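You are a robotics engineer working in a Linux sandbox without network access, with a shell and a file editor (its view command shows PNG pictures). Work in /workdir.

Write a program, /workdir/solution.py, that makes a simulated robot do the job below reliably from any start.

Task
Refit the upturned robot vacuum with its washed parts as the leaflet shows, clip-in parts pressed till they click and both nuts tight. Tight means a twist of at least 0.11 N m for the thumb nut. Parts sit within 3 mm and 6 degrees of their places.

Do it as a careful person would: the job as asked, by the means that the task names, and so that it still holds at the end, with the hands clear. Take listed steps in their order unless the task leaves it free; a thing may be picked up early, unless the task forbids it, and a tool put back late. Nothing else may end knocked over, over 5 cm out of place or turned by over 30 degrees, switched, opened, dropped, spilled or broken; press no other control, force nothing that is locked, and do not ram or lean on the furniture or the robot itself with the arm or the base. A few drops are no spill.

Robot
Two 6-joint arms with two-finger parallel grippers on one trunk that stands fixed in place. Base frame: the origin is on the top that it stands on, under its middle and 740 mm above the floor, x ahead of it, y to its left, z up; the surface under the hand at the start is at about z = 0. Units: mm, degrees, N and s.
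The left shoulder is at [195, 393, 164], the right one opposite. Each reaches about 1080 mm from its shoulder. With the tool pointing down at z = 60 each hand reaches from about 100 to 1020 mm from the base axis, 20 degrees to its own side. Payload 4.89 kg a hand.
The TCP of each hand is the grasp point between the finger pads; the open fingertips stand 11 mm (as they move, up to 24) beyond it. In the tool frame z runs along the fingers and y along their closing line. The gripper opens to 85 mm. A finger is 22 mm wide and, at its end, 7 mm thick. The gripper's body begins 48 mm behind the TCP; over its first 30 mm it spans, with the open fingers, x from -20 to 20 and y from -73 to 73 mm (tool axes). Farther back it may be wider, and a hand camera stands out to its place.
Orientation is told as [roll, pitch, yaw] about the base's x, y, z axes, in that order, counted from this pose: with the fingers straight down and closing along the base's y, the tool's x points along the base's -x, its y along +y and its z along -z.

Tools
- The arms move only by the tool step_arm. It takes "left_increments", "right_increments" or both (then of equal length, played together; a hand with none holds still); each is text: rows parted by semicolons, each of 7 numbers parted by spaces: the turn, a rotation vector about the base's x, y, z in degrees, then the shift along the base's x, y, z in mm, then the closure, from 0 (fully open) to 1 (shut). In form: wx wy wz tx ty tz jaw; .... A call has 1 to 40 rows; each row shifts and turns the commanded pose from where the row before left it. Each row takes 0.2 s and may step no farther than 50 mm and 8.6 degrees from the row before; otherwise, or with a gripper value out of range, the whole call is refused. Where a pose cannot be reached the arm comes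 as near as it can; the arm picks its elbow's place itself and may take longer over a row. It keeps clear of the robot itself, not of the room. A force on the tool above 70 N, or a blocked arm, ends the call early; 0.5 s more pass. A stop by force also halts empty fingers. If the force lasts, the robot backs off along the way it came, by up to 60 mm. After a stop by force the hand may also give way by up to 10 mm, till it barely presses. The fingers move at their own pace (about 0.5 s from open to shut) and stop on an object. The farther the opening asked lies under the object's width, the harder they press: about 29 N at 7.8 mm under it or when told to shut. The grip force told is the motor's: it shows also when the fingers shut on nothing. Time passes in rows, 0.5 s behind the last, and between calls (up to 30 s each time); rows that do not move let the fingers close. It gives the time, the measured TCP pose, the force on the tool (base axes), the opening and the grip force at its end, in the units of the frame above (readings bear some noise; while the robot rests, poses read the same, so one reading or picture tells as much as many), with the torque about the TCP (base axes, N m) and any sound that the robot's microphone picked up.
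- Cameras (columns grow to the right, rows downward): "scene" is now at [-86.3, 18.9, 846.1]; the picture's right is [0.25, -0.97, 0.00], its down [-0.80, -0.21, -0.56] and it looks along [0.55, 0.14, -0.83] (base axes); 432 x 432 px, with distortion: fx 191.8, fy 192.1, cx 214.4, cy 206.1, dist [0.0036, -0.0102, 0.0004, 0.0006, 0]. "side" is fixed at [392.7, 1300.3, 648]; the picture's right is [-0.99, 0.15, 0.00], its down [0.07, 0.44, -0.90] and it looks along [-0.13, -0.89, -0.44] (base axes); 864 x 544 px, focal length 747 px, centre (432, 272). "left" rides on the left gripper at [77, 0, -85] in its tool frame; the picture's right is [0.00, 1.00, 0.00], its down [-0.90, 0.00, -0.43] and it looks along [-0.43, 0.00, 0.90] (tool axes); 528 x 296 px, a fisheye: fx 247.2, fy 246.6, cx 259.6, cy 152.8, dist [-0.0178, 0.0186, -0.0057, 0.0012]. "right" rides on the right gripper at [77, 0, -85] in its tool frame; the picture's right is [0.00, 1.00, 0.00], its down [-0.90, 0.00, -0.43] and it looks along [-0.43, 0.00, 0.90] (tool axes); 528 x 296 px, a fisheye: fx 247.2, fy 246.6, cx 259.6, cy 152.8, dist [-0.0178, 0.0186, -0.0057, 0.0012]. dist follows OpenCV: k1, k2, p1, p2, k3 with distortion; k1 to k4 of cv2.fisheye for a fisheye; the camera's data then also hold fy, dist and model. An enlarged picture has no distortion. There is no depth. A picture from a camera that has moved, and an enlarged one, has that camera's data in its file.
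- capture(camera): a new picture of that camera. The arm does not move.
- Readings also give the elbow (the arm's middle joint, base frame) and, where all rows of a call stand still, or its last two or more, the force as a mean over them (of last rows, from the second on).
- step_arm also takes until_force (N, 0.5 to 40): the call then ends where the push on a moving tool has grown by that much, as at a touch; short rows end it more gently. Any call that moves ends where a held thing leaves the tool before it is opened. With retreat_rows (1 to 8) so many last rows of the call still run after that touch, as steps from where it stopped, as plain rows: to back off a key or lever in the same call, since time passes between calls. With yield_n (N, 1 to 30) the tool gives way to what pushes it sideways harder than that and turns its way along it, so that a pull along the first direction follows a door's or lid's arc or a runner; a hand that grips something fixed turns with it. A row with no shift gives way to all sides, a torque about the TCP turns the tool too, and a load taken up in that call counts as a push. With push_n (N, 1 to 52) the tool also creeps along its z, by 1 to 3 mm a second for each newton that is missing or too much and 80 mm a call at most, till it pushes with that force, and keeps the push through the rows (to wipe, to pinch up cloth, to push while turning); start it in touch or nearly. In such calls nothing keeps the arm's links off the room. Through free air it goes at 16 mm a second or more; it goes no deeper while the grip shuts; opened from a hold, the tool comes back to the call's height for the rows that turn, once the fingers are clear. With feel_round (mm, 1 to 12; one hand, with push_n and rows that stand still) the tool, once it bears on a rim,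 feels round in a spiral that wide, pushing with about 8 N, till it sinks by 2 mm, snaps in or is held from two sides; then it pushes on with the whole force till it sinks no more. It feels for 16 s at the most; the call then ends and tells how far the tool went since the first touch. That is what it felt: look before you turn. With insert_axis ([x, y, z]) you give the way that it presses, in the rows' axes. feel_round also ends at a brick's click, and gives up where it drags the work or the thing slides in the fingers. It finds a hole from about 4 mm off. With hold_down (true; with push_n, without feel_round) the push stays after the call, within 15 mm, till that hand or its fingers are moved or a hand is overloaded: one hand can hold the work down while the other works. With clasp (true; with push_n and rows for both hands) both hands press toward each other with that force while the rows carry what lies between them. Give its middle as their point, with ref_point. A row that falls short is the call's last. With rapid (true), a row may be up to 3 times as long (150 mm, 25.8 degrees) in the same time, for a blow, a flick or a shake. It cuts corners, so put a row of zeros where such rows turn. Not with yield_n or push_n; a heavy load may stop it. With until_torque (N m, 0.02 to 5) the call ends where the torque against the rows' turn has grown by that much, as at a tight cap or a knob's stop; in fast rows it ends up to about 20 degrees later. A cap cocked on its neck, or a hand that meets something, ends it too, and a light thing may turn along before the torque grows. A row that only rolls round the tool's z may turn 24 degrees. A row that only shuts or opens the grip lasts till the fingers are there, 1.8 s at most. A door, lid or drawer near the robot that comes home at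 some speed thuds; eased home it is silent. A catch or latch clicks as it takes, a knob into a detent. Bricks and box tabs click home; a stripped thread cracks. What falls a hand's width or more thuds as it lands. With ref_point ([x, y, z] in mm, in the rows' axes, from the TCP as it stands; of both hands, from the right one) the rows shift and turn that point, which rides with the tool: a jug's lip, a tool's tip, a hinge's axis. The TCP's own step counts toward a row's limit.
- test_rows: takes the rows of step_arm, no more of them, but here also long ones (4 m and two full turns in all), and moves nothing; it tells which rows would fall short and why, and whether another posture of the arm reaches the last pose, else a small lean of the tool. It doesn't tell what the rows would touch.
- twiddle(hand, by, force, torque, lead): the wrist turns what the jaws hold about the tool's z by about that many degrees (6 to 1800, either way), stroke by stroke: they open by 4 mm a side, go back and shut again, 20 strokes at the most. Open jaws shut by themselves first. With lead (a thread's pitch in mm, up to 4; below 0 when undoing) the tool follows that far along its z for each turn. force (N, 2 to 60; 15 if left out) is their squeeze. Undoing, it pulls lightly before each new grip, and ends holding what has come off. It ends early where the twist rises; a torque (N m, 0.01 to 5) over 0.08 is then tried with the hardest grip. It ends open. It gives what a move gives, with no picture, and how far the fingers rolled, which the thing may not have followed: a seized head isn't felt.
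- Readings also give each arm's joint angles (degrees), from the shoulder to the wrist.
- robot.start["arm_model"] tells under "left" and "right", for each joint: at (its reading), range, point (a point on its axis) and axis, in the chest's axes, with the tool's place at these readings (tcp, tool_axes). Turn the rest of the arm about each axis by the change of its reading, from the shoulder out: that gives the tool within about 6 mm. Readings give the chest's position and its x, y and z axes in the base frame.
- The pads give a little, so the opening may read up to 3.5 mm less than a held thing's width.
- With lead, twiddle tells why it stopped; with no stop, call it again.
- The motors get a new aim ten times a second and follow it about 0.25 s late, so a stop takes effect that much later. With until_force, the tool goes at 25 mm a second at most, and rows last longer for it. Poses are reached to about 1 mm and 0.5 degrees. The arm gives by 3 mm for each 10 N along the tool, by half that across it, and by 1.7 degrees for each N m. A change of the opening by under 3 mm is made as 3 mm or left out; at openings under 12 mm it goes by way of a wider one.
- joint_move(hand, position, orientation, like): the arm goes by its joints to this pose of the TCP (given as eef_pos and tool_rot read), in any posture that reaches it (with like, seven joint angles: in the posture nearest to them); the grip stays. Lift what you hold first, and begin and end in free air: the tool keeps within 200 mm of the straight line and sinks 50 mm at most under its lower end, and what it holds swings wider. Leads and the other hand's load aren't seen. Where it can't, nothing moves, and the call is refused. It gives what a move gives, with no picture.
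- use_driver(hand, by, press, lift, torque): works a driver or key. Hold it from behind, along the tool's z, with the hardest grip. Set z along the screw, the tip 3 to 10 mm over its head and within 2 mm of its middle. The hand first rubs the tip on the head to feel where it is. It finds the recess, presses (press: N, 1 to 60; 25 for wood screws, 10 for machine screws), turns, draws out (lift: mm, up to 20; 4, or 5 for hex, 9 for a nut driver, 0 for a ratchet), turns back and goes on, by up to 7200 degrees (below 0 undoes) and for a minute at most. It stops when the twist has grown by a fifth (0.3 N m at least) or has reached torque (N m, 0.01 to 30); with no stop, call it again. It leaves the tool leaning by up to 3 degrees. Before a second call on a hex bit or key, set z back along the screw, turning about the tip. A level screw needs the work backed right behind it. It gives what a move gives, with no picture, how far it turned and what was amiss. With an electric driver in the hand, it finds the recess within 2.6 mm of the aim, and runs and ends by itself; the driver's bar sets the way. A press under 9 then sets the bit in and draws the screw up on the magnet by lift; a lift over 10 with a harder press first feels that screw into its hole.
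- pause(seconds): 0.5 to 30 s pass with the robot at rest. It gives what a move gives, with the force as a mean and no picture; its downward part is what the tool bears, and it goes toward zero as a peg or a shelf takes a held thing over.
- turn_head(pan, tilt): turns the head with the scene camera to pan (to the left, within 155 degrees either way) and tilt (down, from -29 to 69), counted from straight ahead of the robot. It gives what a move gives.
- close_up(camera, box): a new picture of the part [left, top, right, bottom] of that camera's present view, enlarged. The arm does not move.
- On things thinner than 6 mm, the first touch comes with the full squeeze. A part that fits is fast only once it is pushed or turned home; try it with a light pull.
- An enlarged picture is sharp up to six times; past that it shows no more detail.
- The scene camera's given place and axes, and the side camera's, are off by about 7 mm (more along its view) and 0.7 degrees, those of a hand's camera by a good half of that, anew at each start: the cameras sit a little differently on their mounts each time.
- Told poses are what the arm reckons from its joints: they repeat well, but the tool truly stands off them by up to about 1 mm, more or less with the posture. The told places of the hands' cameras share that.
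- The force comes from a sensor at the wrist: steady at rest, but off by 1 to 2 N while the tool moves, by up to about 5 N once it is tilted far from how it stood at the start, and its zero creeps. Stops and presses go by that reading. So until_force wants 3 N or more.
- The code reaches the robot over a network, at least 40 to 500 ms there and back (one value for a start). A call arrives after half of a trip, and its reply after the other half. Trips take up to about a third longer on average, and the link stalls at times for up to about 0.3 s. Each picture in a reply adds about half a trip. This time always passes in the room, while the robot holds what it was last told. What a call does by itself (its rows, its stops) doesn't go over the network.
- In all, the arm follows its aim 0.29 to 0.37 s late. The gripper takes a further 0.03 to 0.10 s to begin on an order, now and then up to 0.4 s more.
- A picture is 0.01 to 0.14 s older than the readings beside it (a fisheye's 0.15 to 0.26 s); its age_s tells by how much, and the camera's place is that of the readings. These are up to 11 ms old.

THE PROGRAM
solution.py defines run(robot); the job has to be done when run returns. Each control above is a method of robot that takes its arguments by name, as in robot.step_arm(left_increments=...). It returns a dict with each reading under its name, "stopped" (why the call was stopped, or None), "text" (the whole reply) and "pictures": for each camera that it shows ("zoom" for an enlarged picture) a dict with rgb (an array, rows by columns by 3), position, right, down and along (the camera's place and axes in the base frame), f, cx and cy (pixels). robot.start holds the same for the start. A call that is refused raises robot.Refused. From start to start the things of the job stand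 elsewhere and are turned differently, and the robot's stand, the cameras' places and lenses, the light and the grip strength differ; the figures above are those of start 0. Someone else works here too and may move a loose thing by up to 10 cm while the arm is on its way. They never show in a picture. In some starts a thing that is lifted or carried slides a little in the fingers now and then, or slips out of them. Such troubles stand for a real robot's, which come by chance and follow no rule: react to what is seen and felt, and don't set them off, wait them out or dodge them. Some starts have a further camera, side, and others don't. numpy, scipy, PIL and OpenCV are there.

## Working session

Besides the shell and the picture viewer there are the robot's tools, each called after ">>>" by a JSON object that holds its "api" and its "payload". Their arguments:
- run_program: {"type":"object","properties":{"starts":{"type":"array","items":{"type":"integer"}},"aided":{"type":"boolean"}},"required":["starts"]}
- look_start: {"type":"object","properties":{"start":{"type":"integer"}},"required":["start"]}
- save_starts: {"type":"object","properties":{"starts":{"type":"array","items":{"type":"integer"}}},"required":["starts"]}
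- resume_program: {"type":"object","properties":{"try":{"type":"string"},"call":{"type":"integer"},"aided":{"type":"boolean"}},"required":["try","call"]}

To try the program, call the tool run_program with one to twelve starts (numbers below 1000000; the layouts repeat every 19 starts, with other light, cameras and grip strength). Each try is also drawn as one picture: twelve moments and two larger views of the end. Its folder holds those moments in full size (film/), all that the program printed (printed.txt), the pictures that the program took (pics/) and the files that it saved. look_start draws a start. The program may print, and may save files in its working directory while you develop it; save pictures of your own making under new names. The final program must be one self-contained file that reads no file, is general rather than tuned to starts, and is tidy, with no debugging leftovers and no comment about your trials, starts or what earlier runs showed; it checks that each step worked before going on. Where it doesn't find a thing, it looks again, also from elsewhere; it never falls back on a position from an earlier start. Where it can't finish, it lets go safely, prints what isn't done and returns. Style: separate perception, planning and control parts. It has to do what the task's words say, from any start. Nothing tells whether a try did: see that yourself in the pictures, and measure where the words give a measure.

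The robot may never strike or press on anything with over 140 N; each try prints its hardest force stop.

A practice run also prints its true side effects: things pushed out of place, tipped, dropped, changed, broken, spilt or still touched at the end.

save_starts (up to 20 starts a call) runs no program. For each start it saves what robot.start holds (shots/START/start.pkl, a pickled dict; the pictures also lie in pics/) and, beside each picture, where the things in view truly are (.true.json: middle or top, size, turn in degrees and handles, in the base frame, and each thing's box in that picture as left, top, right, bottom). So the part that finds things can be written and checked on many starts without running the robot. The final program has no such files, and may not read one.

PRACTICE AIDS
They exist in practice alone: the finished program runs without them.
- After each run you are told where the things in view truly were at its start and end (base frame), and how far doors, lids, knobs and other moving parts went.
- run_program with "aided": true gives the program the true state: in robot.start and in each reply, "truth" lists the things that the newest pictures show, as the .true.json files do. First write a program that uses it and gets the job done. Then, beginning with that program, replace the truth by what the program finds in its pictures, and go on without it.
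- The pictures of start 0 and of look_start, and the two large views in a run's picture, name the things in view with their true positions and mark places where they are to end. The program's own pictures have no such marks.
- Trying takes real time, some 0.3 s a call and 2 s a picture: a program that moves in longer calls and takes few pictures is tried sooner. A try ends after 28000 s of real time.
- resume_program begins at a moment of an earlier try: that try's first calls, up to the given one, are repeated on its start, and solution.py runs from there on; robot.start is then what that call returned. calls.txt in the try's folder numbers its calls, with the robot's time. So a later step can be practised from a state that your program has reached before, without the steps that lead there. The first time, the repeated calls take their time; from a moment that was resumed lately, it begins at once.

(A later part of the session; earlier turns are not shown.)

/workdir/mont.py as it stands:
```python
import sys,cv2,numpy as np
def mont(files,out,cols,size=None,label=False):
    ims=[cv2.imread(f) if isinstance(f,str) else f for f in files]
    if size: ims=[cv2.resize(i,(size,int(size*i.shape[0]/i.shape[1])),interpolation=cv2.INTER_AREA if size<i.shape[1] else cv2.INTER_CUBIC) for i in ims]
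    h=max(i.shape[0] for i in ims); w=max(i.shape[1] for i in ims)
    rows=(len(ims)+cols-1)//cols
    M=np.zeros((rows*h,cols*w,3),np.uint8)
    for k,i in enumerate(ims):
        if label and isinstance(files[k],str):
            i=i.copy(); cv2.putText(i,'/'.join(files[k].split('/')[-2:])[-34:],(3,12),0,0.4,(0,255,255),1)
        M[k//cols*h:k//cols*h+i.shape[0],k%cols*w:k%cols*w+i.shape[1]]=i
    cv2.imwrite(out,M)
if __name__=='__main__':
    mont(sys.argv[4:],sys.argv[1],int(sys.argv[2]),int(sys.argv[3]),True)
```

```bash
cd /workdir && python3 mont.py /tmp/a.png 3 520 runs/020_start32/n033.jpg runs/020_start32/n035.jpg runs/020_start32/n036.jpg runs/020_start24/n015.jpg runs/020_start24/n016.jpg runs/020_start20/n069.jpg; grep -E "^#(9[0-9]|1[0-3][0-9]) " -A1 runs/020_start24/log.txt | grep -v "^--" | cut -c1-210 | tail -28
```

```text
#126 test_rows {'right_increments': '7.8 29.3 -29.3 -140.7 107.0 -102.3 0.835; 0.0 -0.0 -0.0 -0.0 -0.0 -70.7 0.835; 0.0 -0.0 -0.0 -0.0 -0.0 -53.0 0.835; 0.0 -0.0 -0.0 62.0 -1.5 3.1 0.835'}
   -> right hand would fall short: row 1 (row 1: joint 3 at its end (1 is at the shoulder); short by 204.0 mm and 42.0 degrees; another posture of the arm reaches the last pose)
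#127 test_rows {'right_increments': '5 rows .. -0.0 -53.0 0.835; 0.0 -0.0 0.0 62.0 -1.5 3.1 0.835'}
   -> right hand would fall short: row 1 (row 1: joint 3 at its end (1 is at the shoulder); short by 103.0 mm and 33.0 degrees; another posture of the arm reaches the last pose)
#128 test_rows {'right_increments': '-0.0 30.0 -0.0 -139.1 113.0 -102.3 0.835; -0.0 -0.0 -0.0 0.0 0.0 -70.7 0.835; -0.0 -0.0 -0.0 0.0 0.0 -53.0 0.835; -0.0 -0.0 -0.0 62.0 -1.5 3.1 0.835'}
   -> right hand would fall short: row 1, 2, 3, 4 (row 1: joint 3 at its end (1 is at the shoulder); short by 206.0 mm and 30.0 degrees; no clear posture reaches the last pose from here; it does with the tool t
#129 test_rows {'right_increments': '5 rows .. .0 -53.0 0.835; -0.0 -0.0 -0.0 61.9 -1.5 3.0 0.835'}
   -> right hand would fall short: row 1 (row 1: joint 3 at its end (1 is at the shoulder); short by 101.0 mm and 24.0 degrees; another posture of the arm reaches the last pose)
#130 test_rows {'right_increments': '3.9 14.6 -29.8 -145.7 94.9 -102.3 0.835; 0.0 0.0 -0.0 -0.0 -0.0 -70.9 0.835; 0.0 0.0 -0.0 -0.0 -0.0 -53.0 0.835; 0.0 0.0 -0.0 61.9 -1.5 3.0 0.835'}
   -> every row is in reach
#131 step_arm {'right_increments': '11 rows .. -0.0 -0.0 0.835; 0.0 0.0 -0.0 -0.0 -0.0 -0.0 0.835'}
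   -> time: 202.4 | right_eef_pos: [363.5, 377.0, 268.7] | right_tool_rot: [0.5, -0.2, 0.3] | right_wrist_force: [0.3, -0.2, -0.8] | right_wrist_torque: [0.01, 0.03, -0.01] | right_grip_width: 14.5 | right_grip
#132 close_up {'camera': 'right', 'box': [37, 0, 479, 295]}
   -> 0.68 times; it has an f, cx and cy of its own
#133 step_arm {'right_increments': '0.0 0.0 0.0 0.0 0.0 0.0 0.735; 0.0 0.0 0.0 0.0 0.0 0.0 0.735'}
   -> time: 204.4 | right_eef_pos: [363.5, 377.0, 268.7] | right_tool_rot: [0.5, -0.2, 0.3] | right_wrist_force: [0.2, -0.3, -0.7] | right_mean force: [0.18, -0.06, -0.63] | right_wrist_torque: [0.02, 0.02, -0.
#134 test_rows {'right_increments': '5 rows .. 0 0.0 -72.0 0.318; 0.0 0.0 0.0 0.0 0.0 108.1 0.318'}
   -> right hand would fall short: row 1, 2, 3, 4, 5 (row 1: joint 3 at its end (1 is at the shoulder); short by 46.0 mm and 19.0 degrees; no clear posture reaches the last pose from here; it does with the tool
#135 test_rows {'right_increments': '6 rows ..  0.0 -72.0 0.318; 0.0 -0.0 0.0 0.0 0.0 108.1 0.318'}
   -> right hand would fall short: row 1, 2, 3, 4, 5, 6 (row 1: joint 3 at its end (1 is at the shoulder); short by 10.0 mm and 4.0 degrees; no clear posture reaches the last pose from here; it does with the to
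#136 test_rows {'right_increments': '5 rows .. 0.0 -72.0 0.318; -0.0 0.0 0.0 -0.0 0.0 108.1 0.318'}
   -> right hand would fall short: row 1, 2, 3, 4, 5 (row 1: joint 3 at its end (1 is at the shoulder); short by 103.0 mm and 41.0 degrees; no clear posture reaches the last pose from here)
#137 test_rows {'right_increments': '6 rows ..  0.0 -72.0 0.318; 0.0 0.0 0.0 -0.0 0.0 108.1 0.318'}
   -> every row is in reach
#138 step_arm {'right_increments': '16 rows ..  0.0 -0.0 0.294; 0.0 -0.0 -0.0 -0.0 0.0 -0.0 0.294'}
   -> time: 211.6 | right_eef_pos: [204.8, 486.3, 103.8] | right_tool_rot: [-0.1, 15.0, -91.6] | right_wrist_force: [0.0, -0.1, 0.6] | right_mean force: [0.12, 0.23, 0.12] | right_wrist_torque: [0.0, 0.0, 0.0] 
#139 close_up {'camera': 'right', 'box': [153, 62, 364, 272]}
   -> 2.13 times; it has an f, cx and cy of its own
```

View /tmp/a.png

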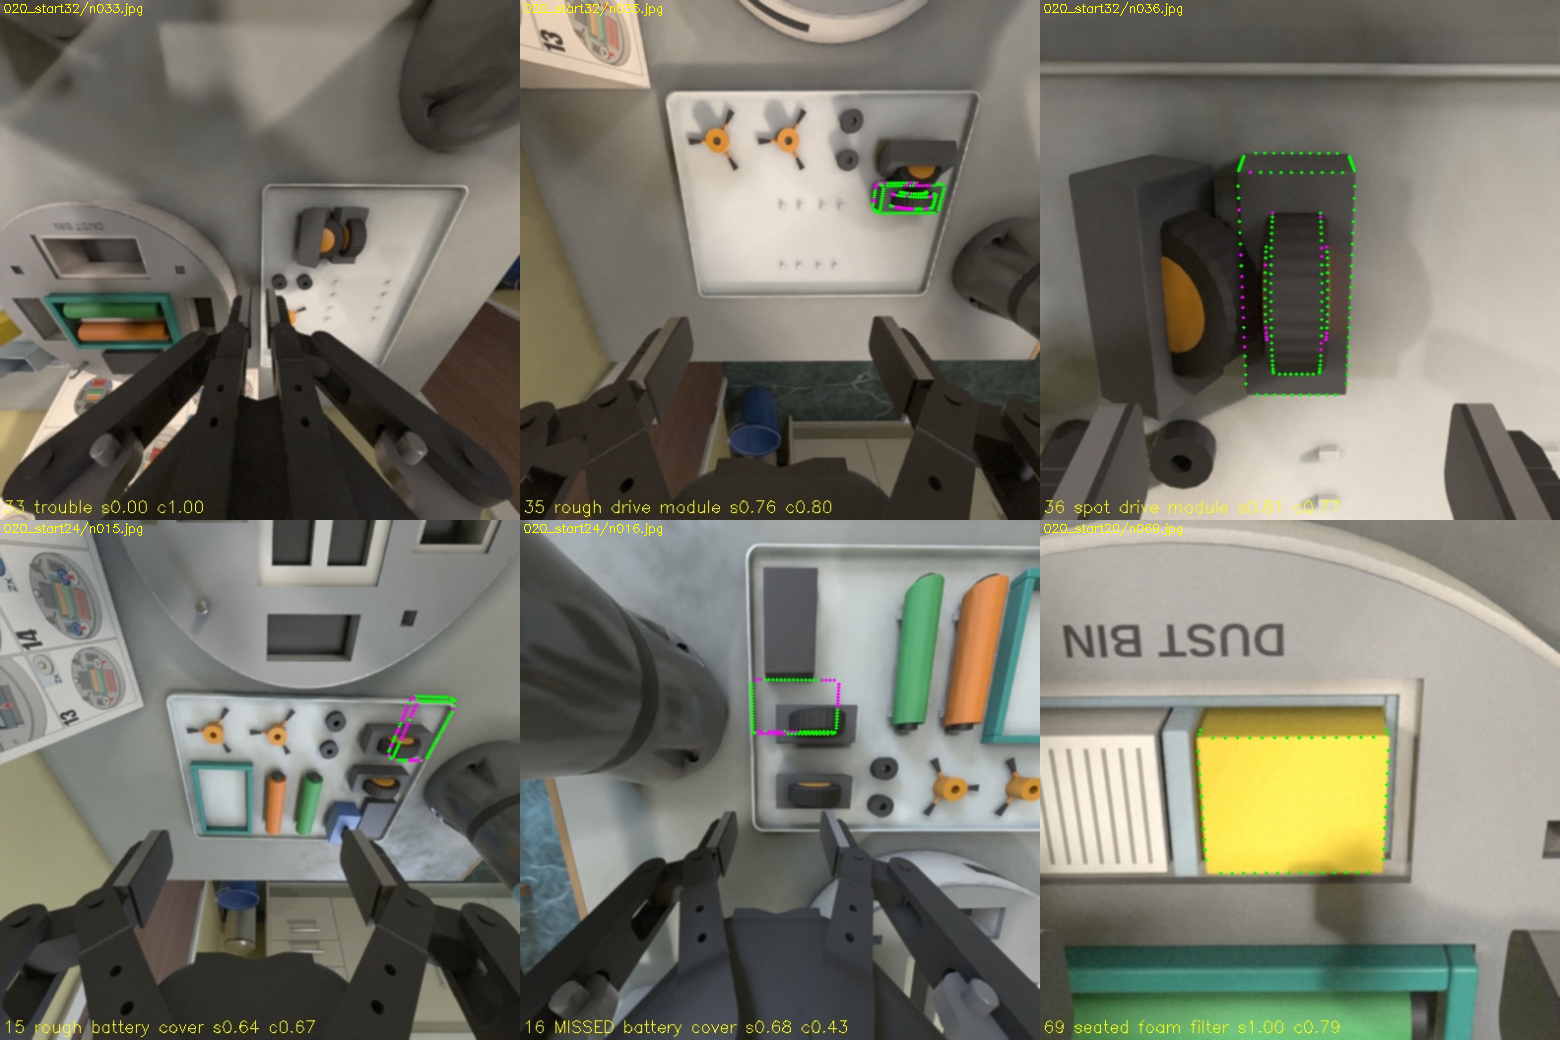

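```bash
cd /workdir && grep -E "^#(131) " -A1 runs/020_start24/log.txt | cut -c1-1200; grep -E "^#(9[0-9]|10[0-9]) " -A1 runs/020_start24/log.txt | grep -v "^--" | cut -c1-190 | head -24; grep -h "fall short\|fell short\|short by" runs/020_start*/log.txt | grep -v "would fall" | cut -c1-60,400-800 | head
```

```text
#131 step_arm {'right_increments': '11 rows .. -0.0 -0.0 0.835; 0.0 0.0 -0.0 -0.0 -0.0 -0.0 0.835'}
   -> time: 202.4 | right_eef_pos: [363.5, 377.0, 268.7] | right_tool_rot: [0.5, -0.2, 0.3] | right_wrist_force: [0.3, -0.2, -0.8] | right_wrist_torque: [0.01, 0.03, -0.01] | right_grip_width: 14.5 | right_grip_force: 0.1 | right_joint angles: [60.1, 64.0, 0.0, 2.1, 66.6, 89.9, 59.8] | right_elbow: [244.0, -85.9, 351.0] | right hand out of reach, approached as far as the arm can: row 1 (row 1: joint 3 at its end (1 is at the shoulder); short by 34.0 mm and 6.0 degrees) | right joints allow a turn about the tool's z of: [110.0, -230.0]
#90 close_up {'camera': 'right', 'box': [49, 0, 469, 295]}
   -> 0.75 times; it has an f, cx and cy of its own
#91 test_rows {'right_increments': '-0.0 -0.0 -0.0 0.0 0.0 62.3 0.000; 1.7 0.4 30.5 88.4 19.6 33.4 0.000; 1.2 1.2 30.6 88.5 19.6 33.5 0.000; 0.5 1.7 30.5 88.4 19.6 33.4 0.000'}
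   -> right hand would fall short: row 4 (row 4: joint 3 at its end (1 is at the shoulder); short by 65.0 mm and 20.0 degrees; no clear posture reaches the last pose from here)
#92 test_rows {'right_increments': '-0.0 -0.0 -0.0 0.0 0.0 62.3 0.000; -4.9 -1.2 30.5 57.4 19.6 34.1 0.000; -3.6 -3.5 30.5 57.4 19.6 34.1 0.000; -1.3 -4.8 30.5 57.4 19.6 34.1 0.000'}
   -> every row is in reach
#93 step_arm {'right_increments': '16 rows .. 0.0 0.0 0.0 0.000; 0.0 -0.0 -0.0 0.0 0.0 0.0 0.000'}
   -> time: 184.8 | right_eef_pos: [362.6, 377.0, 267.9] | right_tool_rot: [0.4, -0.2, -0.1] | right_wrist_force: [-1.2, 0.3, -0.2] | right_mean force: [-0.85, -0.07, 0.23] | right_wrist_tor
#94 step_arm {'right_increments': '-0.4 0.0 0.0 1.5 2.0 1.4 0.000; -0.0 -0.0 0.0 -0.0 0.0 0.0 0.000'}
   -> time: 186.0 | right_eef_pos: [362.6, 377.0, 268.1] | right_tool_rot: [0.4, -0.2, -0.1] | right_wrist_force: [-1.1, 0.1, 0.1] | right_wrist_torque: [-0.04, -0.17, -0.01] | right_grip_wi
#95 step_arm {'right_increments': '-0.4 0.0 0.0 1.5 2.0 1.2 0.000; -0.0 -0.0 0.0 -0.0 0.0 0.0 0.000'}
   -> time: 187.5 | right_eef_pos: [363.7, 377.1, 267.9] | right_tool_rot: [0.5, -0.2, -0.1] | right_wrist_force: [0.0, 0.5, -0.2] | right_wrist_torque: [-0.09, -0.01, -0.01] | right_grip_wi
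#96 close_up {'camera': 'right', 'box': [83, 0, 435, 295]}
   -> 1.02 times; it has an f, cx and cy of its own
#97 test_rows {'right_increments': '5 rows .. 0.0 -72.0 0.318; 0.0 -0.0 -0.0 0.0 0.0 108.1 0.318'}
   -> right hand would fall short: row 1, 2, 3, 4, 5 (row 1: joint 3 at its end (1 is at the shoulder); short by 110.0 mm and 44.0 degrees; no clear posture reaches the last pose from here; 
#98 test_rows {'right_increments': '6 rows .. 0.0 -72.0 0.318; -0.0 0.0 -0.0 0.0 0.0 108.1 0.318'}
   -> right hand would fall short: row 1, 2, 3, 4, 5, 6 (row 1: joint 3 at its end (1 is at the shoulder); short by 74.0 mm and 31.0 degrees; no clear posture reaches the last pose from here
#99 test_rows {'right_increments': '5 rows .. .0 -72.0 0.318; -0.0 0.0 -0.0 -0.0 0.0 108.1 0.318'}
   -> right hand would fall short: row 1, 2, 3, 4, 5 (row 1: joint 3 at its end (1 is at the shoulder); short by 112.0 mm and 45.0 degrees; no clear posture reaches the last pose from here)
#100 test_rows {'right_increments': '6 rows .. 0.0 -72.0 0.318; 0.0 0.0 -0.0 -0.0 0.0 108.1 0.318'}
   -> right hand would fall short: row 1, 5 (row 1: joint 3 at its end (1 is at the shoulder); short by 73.0 mm and 31.0 degrees; another posture of the arm reaches the last pose)
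#101 test_rows {'right_increments': '6 rows .. 0 -72.0 0.318; -0.0 0.0 -0.0 -0.0 -0.0 108.1 0.318'}
   -> right hand would fall short: row 1, 2, 3, 4, 5, 6 (row 1: joint 3 at its end (1 is at the shoulder); short by 76.0 mm and 31.0 degrees; no clear posture reaches the last pose from here
   -> time: 1348.3 | right_eef_pos: [362.6, 378.1, 268.0] | nt 3 at its end (1 is at the shoulder); short by 4.0 mm and 1.0 degrees) | right joints allow a turn about the tool's z of: [110.0, -230.0]
   -> time: 1690.8 | right_eef_pos: [362.9, 377.9, 267.8] | oint 3 at its end (1 is at the shoulder); short by 4.0 mm and 1.0 degrees) | right joints allow a turn about the tool's z of: [110.0, -230.0]
   -> time: 186.0 | right_eef_pos: [362.6, 377.0, 268.1] | rjoint 3 at its end (1 is at the shoulder); short by 5.0 mm and 1.0 degrees) | right joints allow a turn about the tool's z of: [110.0, -230.0]
   -> time: 202.4 | right_eef_pos: [363.5, 377.0, 268.7] | rint 3 at its end (1 is at the shoulder); short by 34.0 mm and 6.0 degrees) | right joints allow a turn about the tool's z of: [110.0, -230.0]
```

```bash
cd /workdir && for s in 19 20 21 23 24 27 29 32 34 35 36 37; do echo "$s: $(awk '/^==/{p=$2" "$3} /lower -> False/{printf "%s miss@%s; ", p, h} /    feel/{h=$0; sub(/.*#[0-9]+ \[ */,"",h); split(h,a," +"); h=a[3]} /SLID/{s=$0; sub(/.*slide \[ */,"",s); split(s,b," +"); if (b[3]>2||b[3]<-2||b[5]>2||b[5]<-2) printf "%s SLID z%s r%s; ", p, b[3], b[5]} /GRIP FAILED/{g[p]++} /MISSED/{m[p]++} /FEEL_ROUND/{printf "%s round; ",p} /PUT BACK/{printf "%s putback; ",p} END{for(k in g) printf "%s gripfail x%d; ",k,g[k]; for(k in m) printf "%s missed x%d; ",k,m[k]}' runs/020_start$s/dev.txt)"; done
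```

```text
19: battery cover miss@4.7; battery cover miss@4.7; battery cover miss@4.6; 
20: green roller miss@7.3; roller guard miss@4.2; roller guard miss@4.8; roller guard miss@4.; roller guard miss@4.5; roller guard miss@4.4; foam filter gripfail x8; foam filter missed x31; 
21: battery cover gripfail x1; battery cover missed x1; 
23: mop pad miss@6.8; mop pad miss@7.9; mop pad miss@6.4; mop pad miss@6.9; thumb nut gripfail x5; 
24: battery pack miss@36.2; roller guard miss@3.4; roller guard miss@4.5; drive module miss@24.4; pleated filter SLID z4.84 r-0.2; battery cover missed x1; 
27: roller guard miss@3.9; thumb nut gripfail x1; 
29: foam filter gripfail x8; foam filter missed x2; 
32: battery pack SLID z7.77 r-0.26; battery cover SLID z2.89 r-0.12; drive module gripfail x23; drive module missed x47; 
34: battery pack SLID z5.98 r0.01; roller guard miss@3.5; thumb nut gripfail x1; 
35: thumb nut gripfail x2; 
36: orange roller SLID z2.44 r-0.01; castor (127, miss@14.6; castor (127, miss@14.4; castor (127, miss@15.4; dust lid gripfail x1; 
37: foam filter SLID z3.63 r-0.05; thumb nut gripfail x1; 
```

```bash
cd /workdir && wc -l src/*.py && cat src/10_geometry.py src/20_models.py
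```

```text
  219 src/10_geometry.py
  203 src/20_models.py
  279 src/30_perception.py
  119 src/40_planning.py
  217 src/50_control.py
  176 src/55_scout.py
  318 src/60_job.py
 1531 total
"""Refits the upturned robot vacuum with its washed parts, in the leaflet's order.

Units are mm, degrees and N. Poses are 4 x 4 matrices. The vacuum's frame stands on the table
under its middle, with x toward the castor; a part's frame is under its middle, turned as fitted.
"""
import re
from dataclasses import dataclass
from functools import cached_property

import cv2
import numpy as np
from scipy.spatial.transform import Rotation

# ======================================================================================
# Geometry
# ======================================================================================

X, Y, Z = np.eye(3)


def unit(v):
    return v / np.maximum(np.linalg.norm(v, axis=-1, keepdims=True), 1e-12)


def twist(six):
    """The pose given by a shift and a rotation vector."""
    pose = np.eye(4)
    pose[:3, :3] = cv2.Rodrigues(np.radians(np.asarray(six[3:], float)))[0]
    pose[:3, 3] = six[:3]
    return pose


def shift(x=0.0, y=0.0, z=0.0):
    return twist([x, y, z, 0, 0, 0])


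def spin(axis, degrees):
    return twist([0, 0, 0, *(axis * degrees)])


def invert(pose):
    return np.linalg.inv(pose)


def carry(pose, points):
    return points @ pose[:3, :3].T + pose[:3, 3]


def difference(a, b):
    """Shift and rotation vector, in the common frame's axes, that lead from pose a to pose b."""
    turn = Rotation.from_matrix(b[:3, :3] @ a[:3, :3].T).as_rotvec(degrees=True)
    return np.r_[b[:3, 3] - a[:3, 3], turn]


def stepped(pose, six):
    """The pose shifted, and turned about its own origin, in the common frame's axes."""
    result = twist([0, 0, 0, *six[3:]]) @ pose
    result[:3, 3] = pose[:3, 3] + six[:3]
    return result


def raised(pose, height):
    return shift(z=height) @ pose


def heading(pose):
    return np.degrees(np.arctan2(pose[1, 0], pose[0, 0]))


def tilt(pose):
    return np.degrees(np.arccos(np.clip(pose[2, 2], -1, 1)))


def wrap(angle, period=360):
    return (angle + period / 2) % period - period / 2


def level(pose):
    return shift(*pose[:3, 3]) @ spin(Z, heading(pose))


class Shape:
    """Boxes, drums and balls, with points on the edges that show in a picture."""

    def __init__(self):
        self.edges, self.boxes, self.drums, self.balls, self.spots = [], [], [], [], []

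    def _edge(self, points, tangent, face1, face2, rounding, weight):
        ones = np.ones((len(points), 1))
        self.edges.append(np.hstack([points, ones * tangent, ones * face1, ones * face2,
                                     ones * rounding, ones * weight]))

    def line(self, a, b, face1, face2, rounding=0.0, weight=1.0):
        a, b = np.array(a, float), np.array(b, float)
        count = int(np.clip(np.linalg.norm(b - a) / 3, 4, 20))
        along = (np.arange(count)[:, None] + 1) / (count + 1)
        self._edge(a + along * (b - a), unit(b - a), face1, face2, rounding, weight)
        return self

    def rim(self, x, y, z, size_x, size_y):
        """The upper edge of a rectangular pocket."""
        a, b = size_x / 2, size_y / 2
        for k in (1, -1):
            self.line([x + k * a, y - b, z], [x + k * a, y + b, z], Z, -k * X)
            self.line([x - a, y + k * b, z], [x + a, y + k * b, z], Z, -k * Y)
        return self

    def circle(self, centre, axis, radius, up=1, out=1, weight=1.0):
        u = unit(np.cross(axis, [0.3, 0.5, 0.8]))
        angles = np.linspace(0, 2 * np.pi, int(np.clip(2.5 * radius, 16, 160)), endpoint=False)[:, None]
        radial = np.cos(angles) * u + np.sin(angles) * np.cross(axis, u)
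        self._edge(centre + radius * radial, np.cross(axis, radial), axis * up, radial * out, 0, weight)
        return self

    def block(self, low, high):
        """A box that hides things but has no edges of its own."""
        low, high = np.array(low, float), np.array(high, float)
        self.boxes.append((np.minimum(low, high), np.maximum(low, high)))
        return self

    def box(self, x, y, size_x, size_y, bottom, top, rounding=0.8, foot=0.4):
        centre, half = np.array([x, y, (bottom + top) / 2]), np.array([size_x, size_y, top - bottom]) / 2
        self.block(centre - half, centre + half)
        core = np.diag(half - rounding)
        for i, j, k in ((0, 1, 2), (1, 2, 0), (2, 0, 1)):
            for a, b in ((1, 1), (1, -1), (-1, 1), (-1, -1)):
                offset = a * core[j] + b * core[k]
                weight = foot if offset[2] < 0 else 1.0
                if weight:
                    self.line(centre + offset - core[i], centre + offset + core[i],
                              a * np.eye(3)[j], b * np.eye(3)[k], rounding, weight)
        return self

    def drum(self, centre, axis, radius, start, end, weights=(0.4, 1.0), side=1.0):
        centre = np.array(centre, float)
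        self.drums.append((centre, axis, radius, start, end, side))
        for place, up, weight in zip((start, end), (-1, 1), weights):
            if weight:
                self.circle(centre + place * axis, axis, radius, up, 1, weight)
        return self

    def ball(self, centre, radius):
        self.balls.append((np.array(centre, float), radius))
        return self

    def paint(self, colour, points):
        """Notes points at which the shape shows a colour."""
        self.spots.append((colour, np.array(points, float)))
        return self

    def add(self, other, offset, above, weight):
        """Joins another shape to this one; only its edges above a height are kept."""
        edges = np.vstack(other.edges)
        edges[:, :3] += offset
        edges[:, 13] *= weight
        self.edges.append(edges[edges[:, 2] > above])
        self.boxes += [(low + offset, high + offset) for low, high in other.boxes]
        self.drums += [(centre + offset, *rest, weight * side) for centre, *rest, side in other.drums]
        self.balls += [(centre + offset, radius) for centre, radius in other.balls]
        return self

    @property
    def radius(self):
        return np.linalg.norm(np.vstack(self.edges)[:, :2], axis=1).max()

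    def hides(self, points, eye, margin=-0.35):
        """Which points lie behind the shape, grown by the margin, as seen from the eye."""
        ray, hidden = eye - points, np.zeros(len(points), bool)
        with np.errstate(all="ignore"):
            for low, high in self.boxes:
                a, b = (low - margin - points) / ray, (high + margin - points) / ray
                enter, leave = np.minimum(a, b).max(1), np.maximum(a, b).min(1)
                hidden |= (leave > enter) & (leave > 0) & (enter < 1)
            for centre, axis, radius, start, end, _ in self.drums:
                height, rise = (points - centre) @ axis, ray @ axis
                p, d = points - centre - np.outer(height, axis), ray - np.outer(rise, axis)
                dd, pd = (d * d).sum(1), (p * d).sum(1)
                root = np.sqrt(pd ** 2 - dd * ((p * p).sum(1) - (radius + margin) ** 2))
                a, b = (start - margin - height) / rise, (end + margin - height) / rise
                enter = np.maximum((-pd - root) / dd, np.minimum(a, b))
                leave = np.minimum((-pd + root) / dd, np.maximum(a, b))
                hidden |= (leave > enter) & (leave > 0) & (enter < 1)
            for centre, radius in self.balls:
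                p = points - centre
                dd, pd = (ray * ray).sum(1), (p * ray).sum(1)
                hidden |= np.sqrt(pd ** 2 - dd * ((p * p).sum(1) - (radius + margin) ** 2)) > pd
        return hidden

    def outline(self, eye):
        """Points, tangents and weights of the edges and silhouettes seen from the eye."""
        edges = np.vstack(self.edges)
        core, tangent, face1, face2 = (edges[:, i:i + 3] for i in (0, 3, 6, 9))
        sight, corner = unit(eye - core), unit(face1 + face2)
        facing1, facing2 = (sight * face1).sum(1), (sight * face2).sum(1)
        across = unit(np.cross(tangent, sight))
        across *= np.sign((across * corner).sum(1))[:, None]
        crease = (facing1 > 0) & (facing2 > 0)
        points = [core + edges[:, 12:13] * np.where(crease[:, None], corner, across)]
        tangents = [tangent]
        weights = [edges[:, 13] * np.where(crease, 0.6, 1.0) * (np.maximum(facing1, facing2) > 0.1)]
        for centre, axis, radius, start, end, weight in self.drums:
            toward = eye - centre - ((eye - centre) @ axis) * axis
            cosine, toward = radius / max(np.linalg.norm(toward), 1e-6), unit(toward)
            count = int(np.clip((end - start) / 2, 3, 24))
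            along = np.linspace(start, end, count + 2)[1:-1, None] * axis
            for side in (1, -1) if cosine < 0.6 else ():
                radial = cosine * toward + side * np.sqrt(1 - cosine ** 2) * np.cross(axis, toward)
                points.append(centre + radius * radial + along)
                tangents.append(np.tile(axis, (count, 1)))
                weights.append(np.full(count, weight))
        for centre, radius in self.balls:
            cosine, toward = radius / np.linalg.norm(eye - centre), unit(eye - centre)
            ring = Shape().circle(centre + radius * cosine * toward, toward, radius * np.sqrt(1 - cosine ** 2))
            points.append(ring.edges[0][:, :3])
            tangents.append(ring.edges[0][:, 3:6])
            weights.append(ring.edges[0][:, 13])
        points, tangents, weights = np.vstack(points), np.vstack(tangents), np.concatenate(weights)
        seen = (weights > 0) & ~self.hides(points, eye)
        return points[seen], tangents[seen], weights[seen]
# ======================================================================================
# The vacuum, its parts and the leaflet's order
# ======================================================================================

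TRAY, TOP, LEDGE = 4.3, 66.0, 62.0      # heights of a tray's floor, the vacuum's underside and its ledges
ORIGIN = (0, 0, 0)

# Colours as logarithms against the grey of the bench: brightness, red over green, blue over green.
DARK, WHITE, PALE = (-0.9, 0.0, 0.08), (0.15, 0.07, 0.0), (0.25, 0.05, -0.05)
BLUE, NAVY, SLATE = (-0.1, -0.12, 0.4), (-0.45, -0.5, 0.42), (-0.3, -0.1, 0.1)
GREEN, TEAL, YELLOW = (-0.4, -0.7, -0.55), (-0.6, -0.9, -0.05), (-0.35, 0.12, -1.2)
ORANGE, RED = (-0.35, 0.6, -0.8), (-0.65, 1.2, -0.3)


def grid(xs, ys, z):
    return [(x, y, z) for x in xs for y in ys]


def wreath(radius, z, count=8):
    angles = np.linspace(0, 2 * np.pi, count, endpoint=False)
    return np.c_[radius * np.cos(angles), radius * np.sin(angles), np.full(count, z)]


def vacuum_shape():
    shape = Shape().circle(TOP * Z, Z, 151.9, weight=0.4)
    shape.rim(-94, 0, TOP, 55.4, 115.4).rim(-94, 0, LEDGE, 45.4, 105.4)
    shape.rim(78, 0, TOP, 49.4, 85.4).rim(78, 0, LEDGE, 37.4, 71.4)
    shape.rim(0, 0, TOP, 93.4, 153.4).rim(127, 0, TOP, 11, 11)
    for k in (1, -1):
        shape.rim(21 * k, 0, LEDGE, 30.2, 129.4).rim(0, 112 * k, TOP, 77.4, 35.4)
        shape.rim(-79, 97 * k, TOP, 11, 11).rim(122.2, 35 * k, TOP + 0.3, 11.7, 18)
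        shape.drum((89, 89 * k, 0), Z, 4, TOP, 91, (0.4, 0))
    return shape


def battery_shape():
    shape = Shape().box(0, 0, 36, 70, 0, 35.5).box(0, 0, 6, 28, 34.5, 48, foot=0)
    return shape.paint(BLUE, grid((-12, 12), (-28, -20, 20, 28), 35.5))


def cover_shape():
    return Shape().box(0, 0, 48, 84, 0, 16).paint(DARK, grid((-18, 0, 18), (-35, 0, 35), 16))


def roller_shape(colour):
    shape = Shape().drum((0, 0, 14.2), Y, 14.15, -58, 58, (0.7, 0.7)).drum((0, 0, 14.2), Y, 7.7, -64, 64, (0.7, 0.7))
    return shape.paint(colour, grid((-5, 5), (-46, -23, 0, 23, 46), 26))


def guard_shape():
    shape = Shape()
    for k in (1, -1):
        shape.box(42 * k, 0, 8, 152, 0, 13.5).box(0, 72 * k, 92, 8, 0, 13.5)
    return shape.paint(TEAL, grid((-42, 42), (-55, -20, 20, 55), 13.5) + grid((-25, 25), (-72, 72), 13.5))


def drive_shape():
    shape = Shape().box(0, 0, 76, 34, 0, 27.3)
    shape.drum((0, 0, 25.2), Y, 26.3, -7, 7, (0.3, 0.3), 0.3).drum((0, 0, 25.2), Y, 16, -9.1, 9.1, (1, 1), 0)
    return shape.paint(DARK, grid((-32, 32), (-12, 0, 12), 27.3) + [(0, 0, 51)])


def cup_shape():
    shape = Shape().box(0, 0, 44, 104, 0, 36.8).rim(0, 0, 36.8, 38.4, 98.4)
    shape.box(0, 0, 38, 6, 35.4, 53.6, foot=0)
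    return shape.paint(SLATE, grid((-10, 10), (-40, -20, 20, 40), 36.8))


def filter_shape(colour, width=36):
    return Shape().box(0, 0, width, 44, 0, 48.5).paint(colour, grid((-12, 0, 12), (-19.5, 19.5), 48.5))


def lid_shape():
    return Shape().box(0, 0, 54, 114, 0, 19.5).paint(RED, grid((-22, 22), (-48, -16, 16, 48), 19.5))


def castor_shape():
    shape = Shape().drum(ORIGIN, Z, 14, 16.2, 27, (0.7, 0.7)).ball((0, 0, 29.2), 10.8)
    return shape.paint(WHITE, wreath(4, 39.6)).paint(DARK, wreath(12.7, 27))


def brush_shape():
    shape = Shape().drum(ORIGIN, Z, 13, 0, 14.5).circle(14.5 * Z, Z, 4.7, out=-1)
    for angle in (0, 120, 240):
        arm = spin(Z, angle)
        for k in (1, -1):
            shape.line(*carry(arm, np.array([[22, 2 * k, 3], [36, 4 * k, 3]])), Z, Z, weight=0.5)
        shape.paint(DARK, carry(arm, np.array([[28, 0, 3], [33, 0, 3]])))
    return shape.paint(ORANGE, wreath(9, 14.5))


def nut_shape():
    shape = Shape().drum(ORIGIN, Z, 12.55, 0, 12, (0.7, 1)).circle(12 * Z, Z, 4.4, out=-1, weight=0.7)
    return shape.paint(DARK, np.vstack([wreath(8, 12), wreath(1, 12, 3)]))


def disc_shape():
    shape = Shape().drum(ORIGIN, Z, 26, 17.25, 25.25, (0.7, 1)).drum(ORIGIN, Z, 9, 25.25, 31.7, (0.3, 0.3), 0.3)
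    return shape.paint(WHITE, wreath(20, 25.25))


def pad_shape():
    shape = Shape().drum(ORIGIN, Z, 27, 4, 8.5, (1, 1)).drum(ORIGIN, Z, 24, 0, 11.6, (0, 0.3), 0)
    return shape.circle(11.6 * Z, Z, 9.8, out=-1).paint(NAVY, wreath(18, 12))


def hand_shape(opening):
    """The fingers, in the tool's frame."""
    shape, half, tip = Shape(), opening / 2, fingertip(opening)
    for k in (1, -1):
        shape.block((-11, k * half, tip - 38), (11, k * (half + 7), tip))
        shape.block((-11, k * (half + 5), tip - 38), (11, k * (half + 14), tip - 9))
        shape.block((-14, k * (half + 5), -50), (14, k * (half + 26), tip - 30))
        shape.block((-20, 0, -80), (20, k * 73, tip - 52))
    return shape


def fingertip(opening):
    """How far the fingertips stand beyond the TCP."""
    return np.interp(opening, (0, 10, 25, 40, 55, 70, 85), (24.1, 24.3, 23.8, 22.7, 20.1, 16.5, 11.0))


@dataclass(frozen=True)
class Touch:
    """Where the fingertips go on a part."""
    tip: tuple          # in the part's frame
    turn: float         # of the closing line, from the part's y
    width: float        # between the pads


@dataclass(frozen=True, eq=False)
class Kind:
    name: str
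    shape: Shape
    period: float           # the turn that brings the part onto itself; 0 if it is round
    grip: Touch
    push: Touch             # to press it home after letting go
    guided: float           # within this height over its seat the part is in its guide
    entry: float = TOP      # height of its foot when it meets its guide
    floor: float = TOP      # the fingertips stay above this
    clips: bool = False
    soft: bool = False
    leans: tuple = (0, 15, 30)
    turns: tuple = (0, 90, -90)     # of a round part's grip at its seat

    def squeezed(self, width):
        """Its shape between pads that stand this far apart."""
        return filter_shape(YELLOW, width) if self.soft else self.shape


BATTERY = Kind("battery pack", battery_shape(), 180, Touch((0, 0, 37), 90, 6), Touch((0, 0, 35.5), 90, 14),
               guided=28, floor=55)
COVER = Kind("battery cover", cover_shape(), 180, Touch((0, 0, 5), 90, 48), Touch((0, 0, 16), 0, 20),
             guided=4.5, clips=True)
GREEN_ROLLER, ORANGE_ROLLER = (
    Kind(name, roller_shape(colour), 180, Touch((0, 0, 9), 90, 28), Touch((0, 0, 28.3), 0, 30),
         guided=6.4, entry=LEDGE, floor=LEDGE)
    for name, colour in (("green roller", GREEN), ("orange roller", ORANGE)))
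GUARD = Kind("roller guard", guard_shape(), 180, Touch((0, 72, 4), 0, 8), Touch((0, 0, 13.5), 90, 77),
             guided=2.5, clips=True)
DRIVE = Kind("drive module", drive_shape(), 180, Touch((0, 0, 28.8), 0, 18), Touch((0, 0, 27.3), 0, 22),
             guided=22, clips=True)
CUP = Kind("dust cup", cup_shape(), 180, Touch((0, 0, 38.3), 0, 6), Touch((0, 0, 53.6), 0, 0),
           guided=28, floor=55)
PLEATED, FOAM = (
    Kind(name, filter_shape(colour), 180, Touch((0, 0, 29), 90, 36), Touch((0, 0, 48.5), 0, 8),
         guided=24, entry=77.5, soft=soft)
    for name, colour, soft in (("pleated filter", PALE, False), ("foam filter", YELLOW, True)))
LID = Kind("dust lid", lid_shape(), 180, Touch((0, 0, 5), 90, 54), Touch((0, 0, 19.5), 90, 32),
           guided=6, clips=True)
CASTOR = Kind("castor", castor_shape(), 0, Touch((0, 0, 18.4), 0, 28), Touch((0, 0, 40), 0, 0),
              guided=10, clips=True, leans=(0,))
BRUSH = Kind("side brush", brush_shape(), 120, Touch((0, 0, 6.5), 0, 26), Touch((0, 0, 14.5), 0, 12),
             guided=18, entry=92, leans=(0,))
NUT = Kind("thumb nut", nut_shape(), 0, Touch((0, 0, 2.5), 0, 25), Touch((0, 0, 12), 0, 10),
           guided=10, entry=92, leans=(0,))
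DISC = Kind("mop disc", disc_shape(), 0, Touch((0, 0, 26.3), 0, 18), Touch((0, 0, 25.25), 0, 24),
            guided=10, clips=True, leans=(0,))
PAD = Kind("mop pad", pad_shape(), 0, Touch((0, 0, 2), 0, 54), Touch((0, 0, 11.6), 90, 28),
           guided=3, entry=82, leans=(0,), turns=(90, -90))

LEAFLET = (     # each part with its seat in the vacuum's frame
    (BATTERY, (78, 0, 24)),
    (COVER, (78, 0, LEDGE)),
    (GREEN_ROLLER, (-21, 0, 48.5)),
    (ORANGE_ROLLER, (21, 0, 48.5)),
    (GUARD, (0, 0, LEDGE)),
    (DRIVE, (0, -112, 39.4)),
    (DRIVE, (0, 112, 39.4)),
    (CUP, (-94, 0, 24)),
    (PLEATED, (-94, -26, 27)),
    (FOAM, (-94, 26, 27)),
    (LID, (-94, 0, LEDGE)),
    (CASTOR, (127, 0, 49.6)),
    (BRUSH, (89, -89, TOP)),
    (BRUSH, (89, 89, TOP)),
    (NUT, (89, -89, 80.5)),
    (NUT, (89, 89, 80.5)),
    (DISC, (-79, -97, 48.75)),
    (DISC, (-79, 97, 48.75)),
    (PAD, (-79, -97, 74)),
    (PAD, (-79, 97, 74)),
)
```

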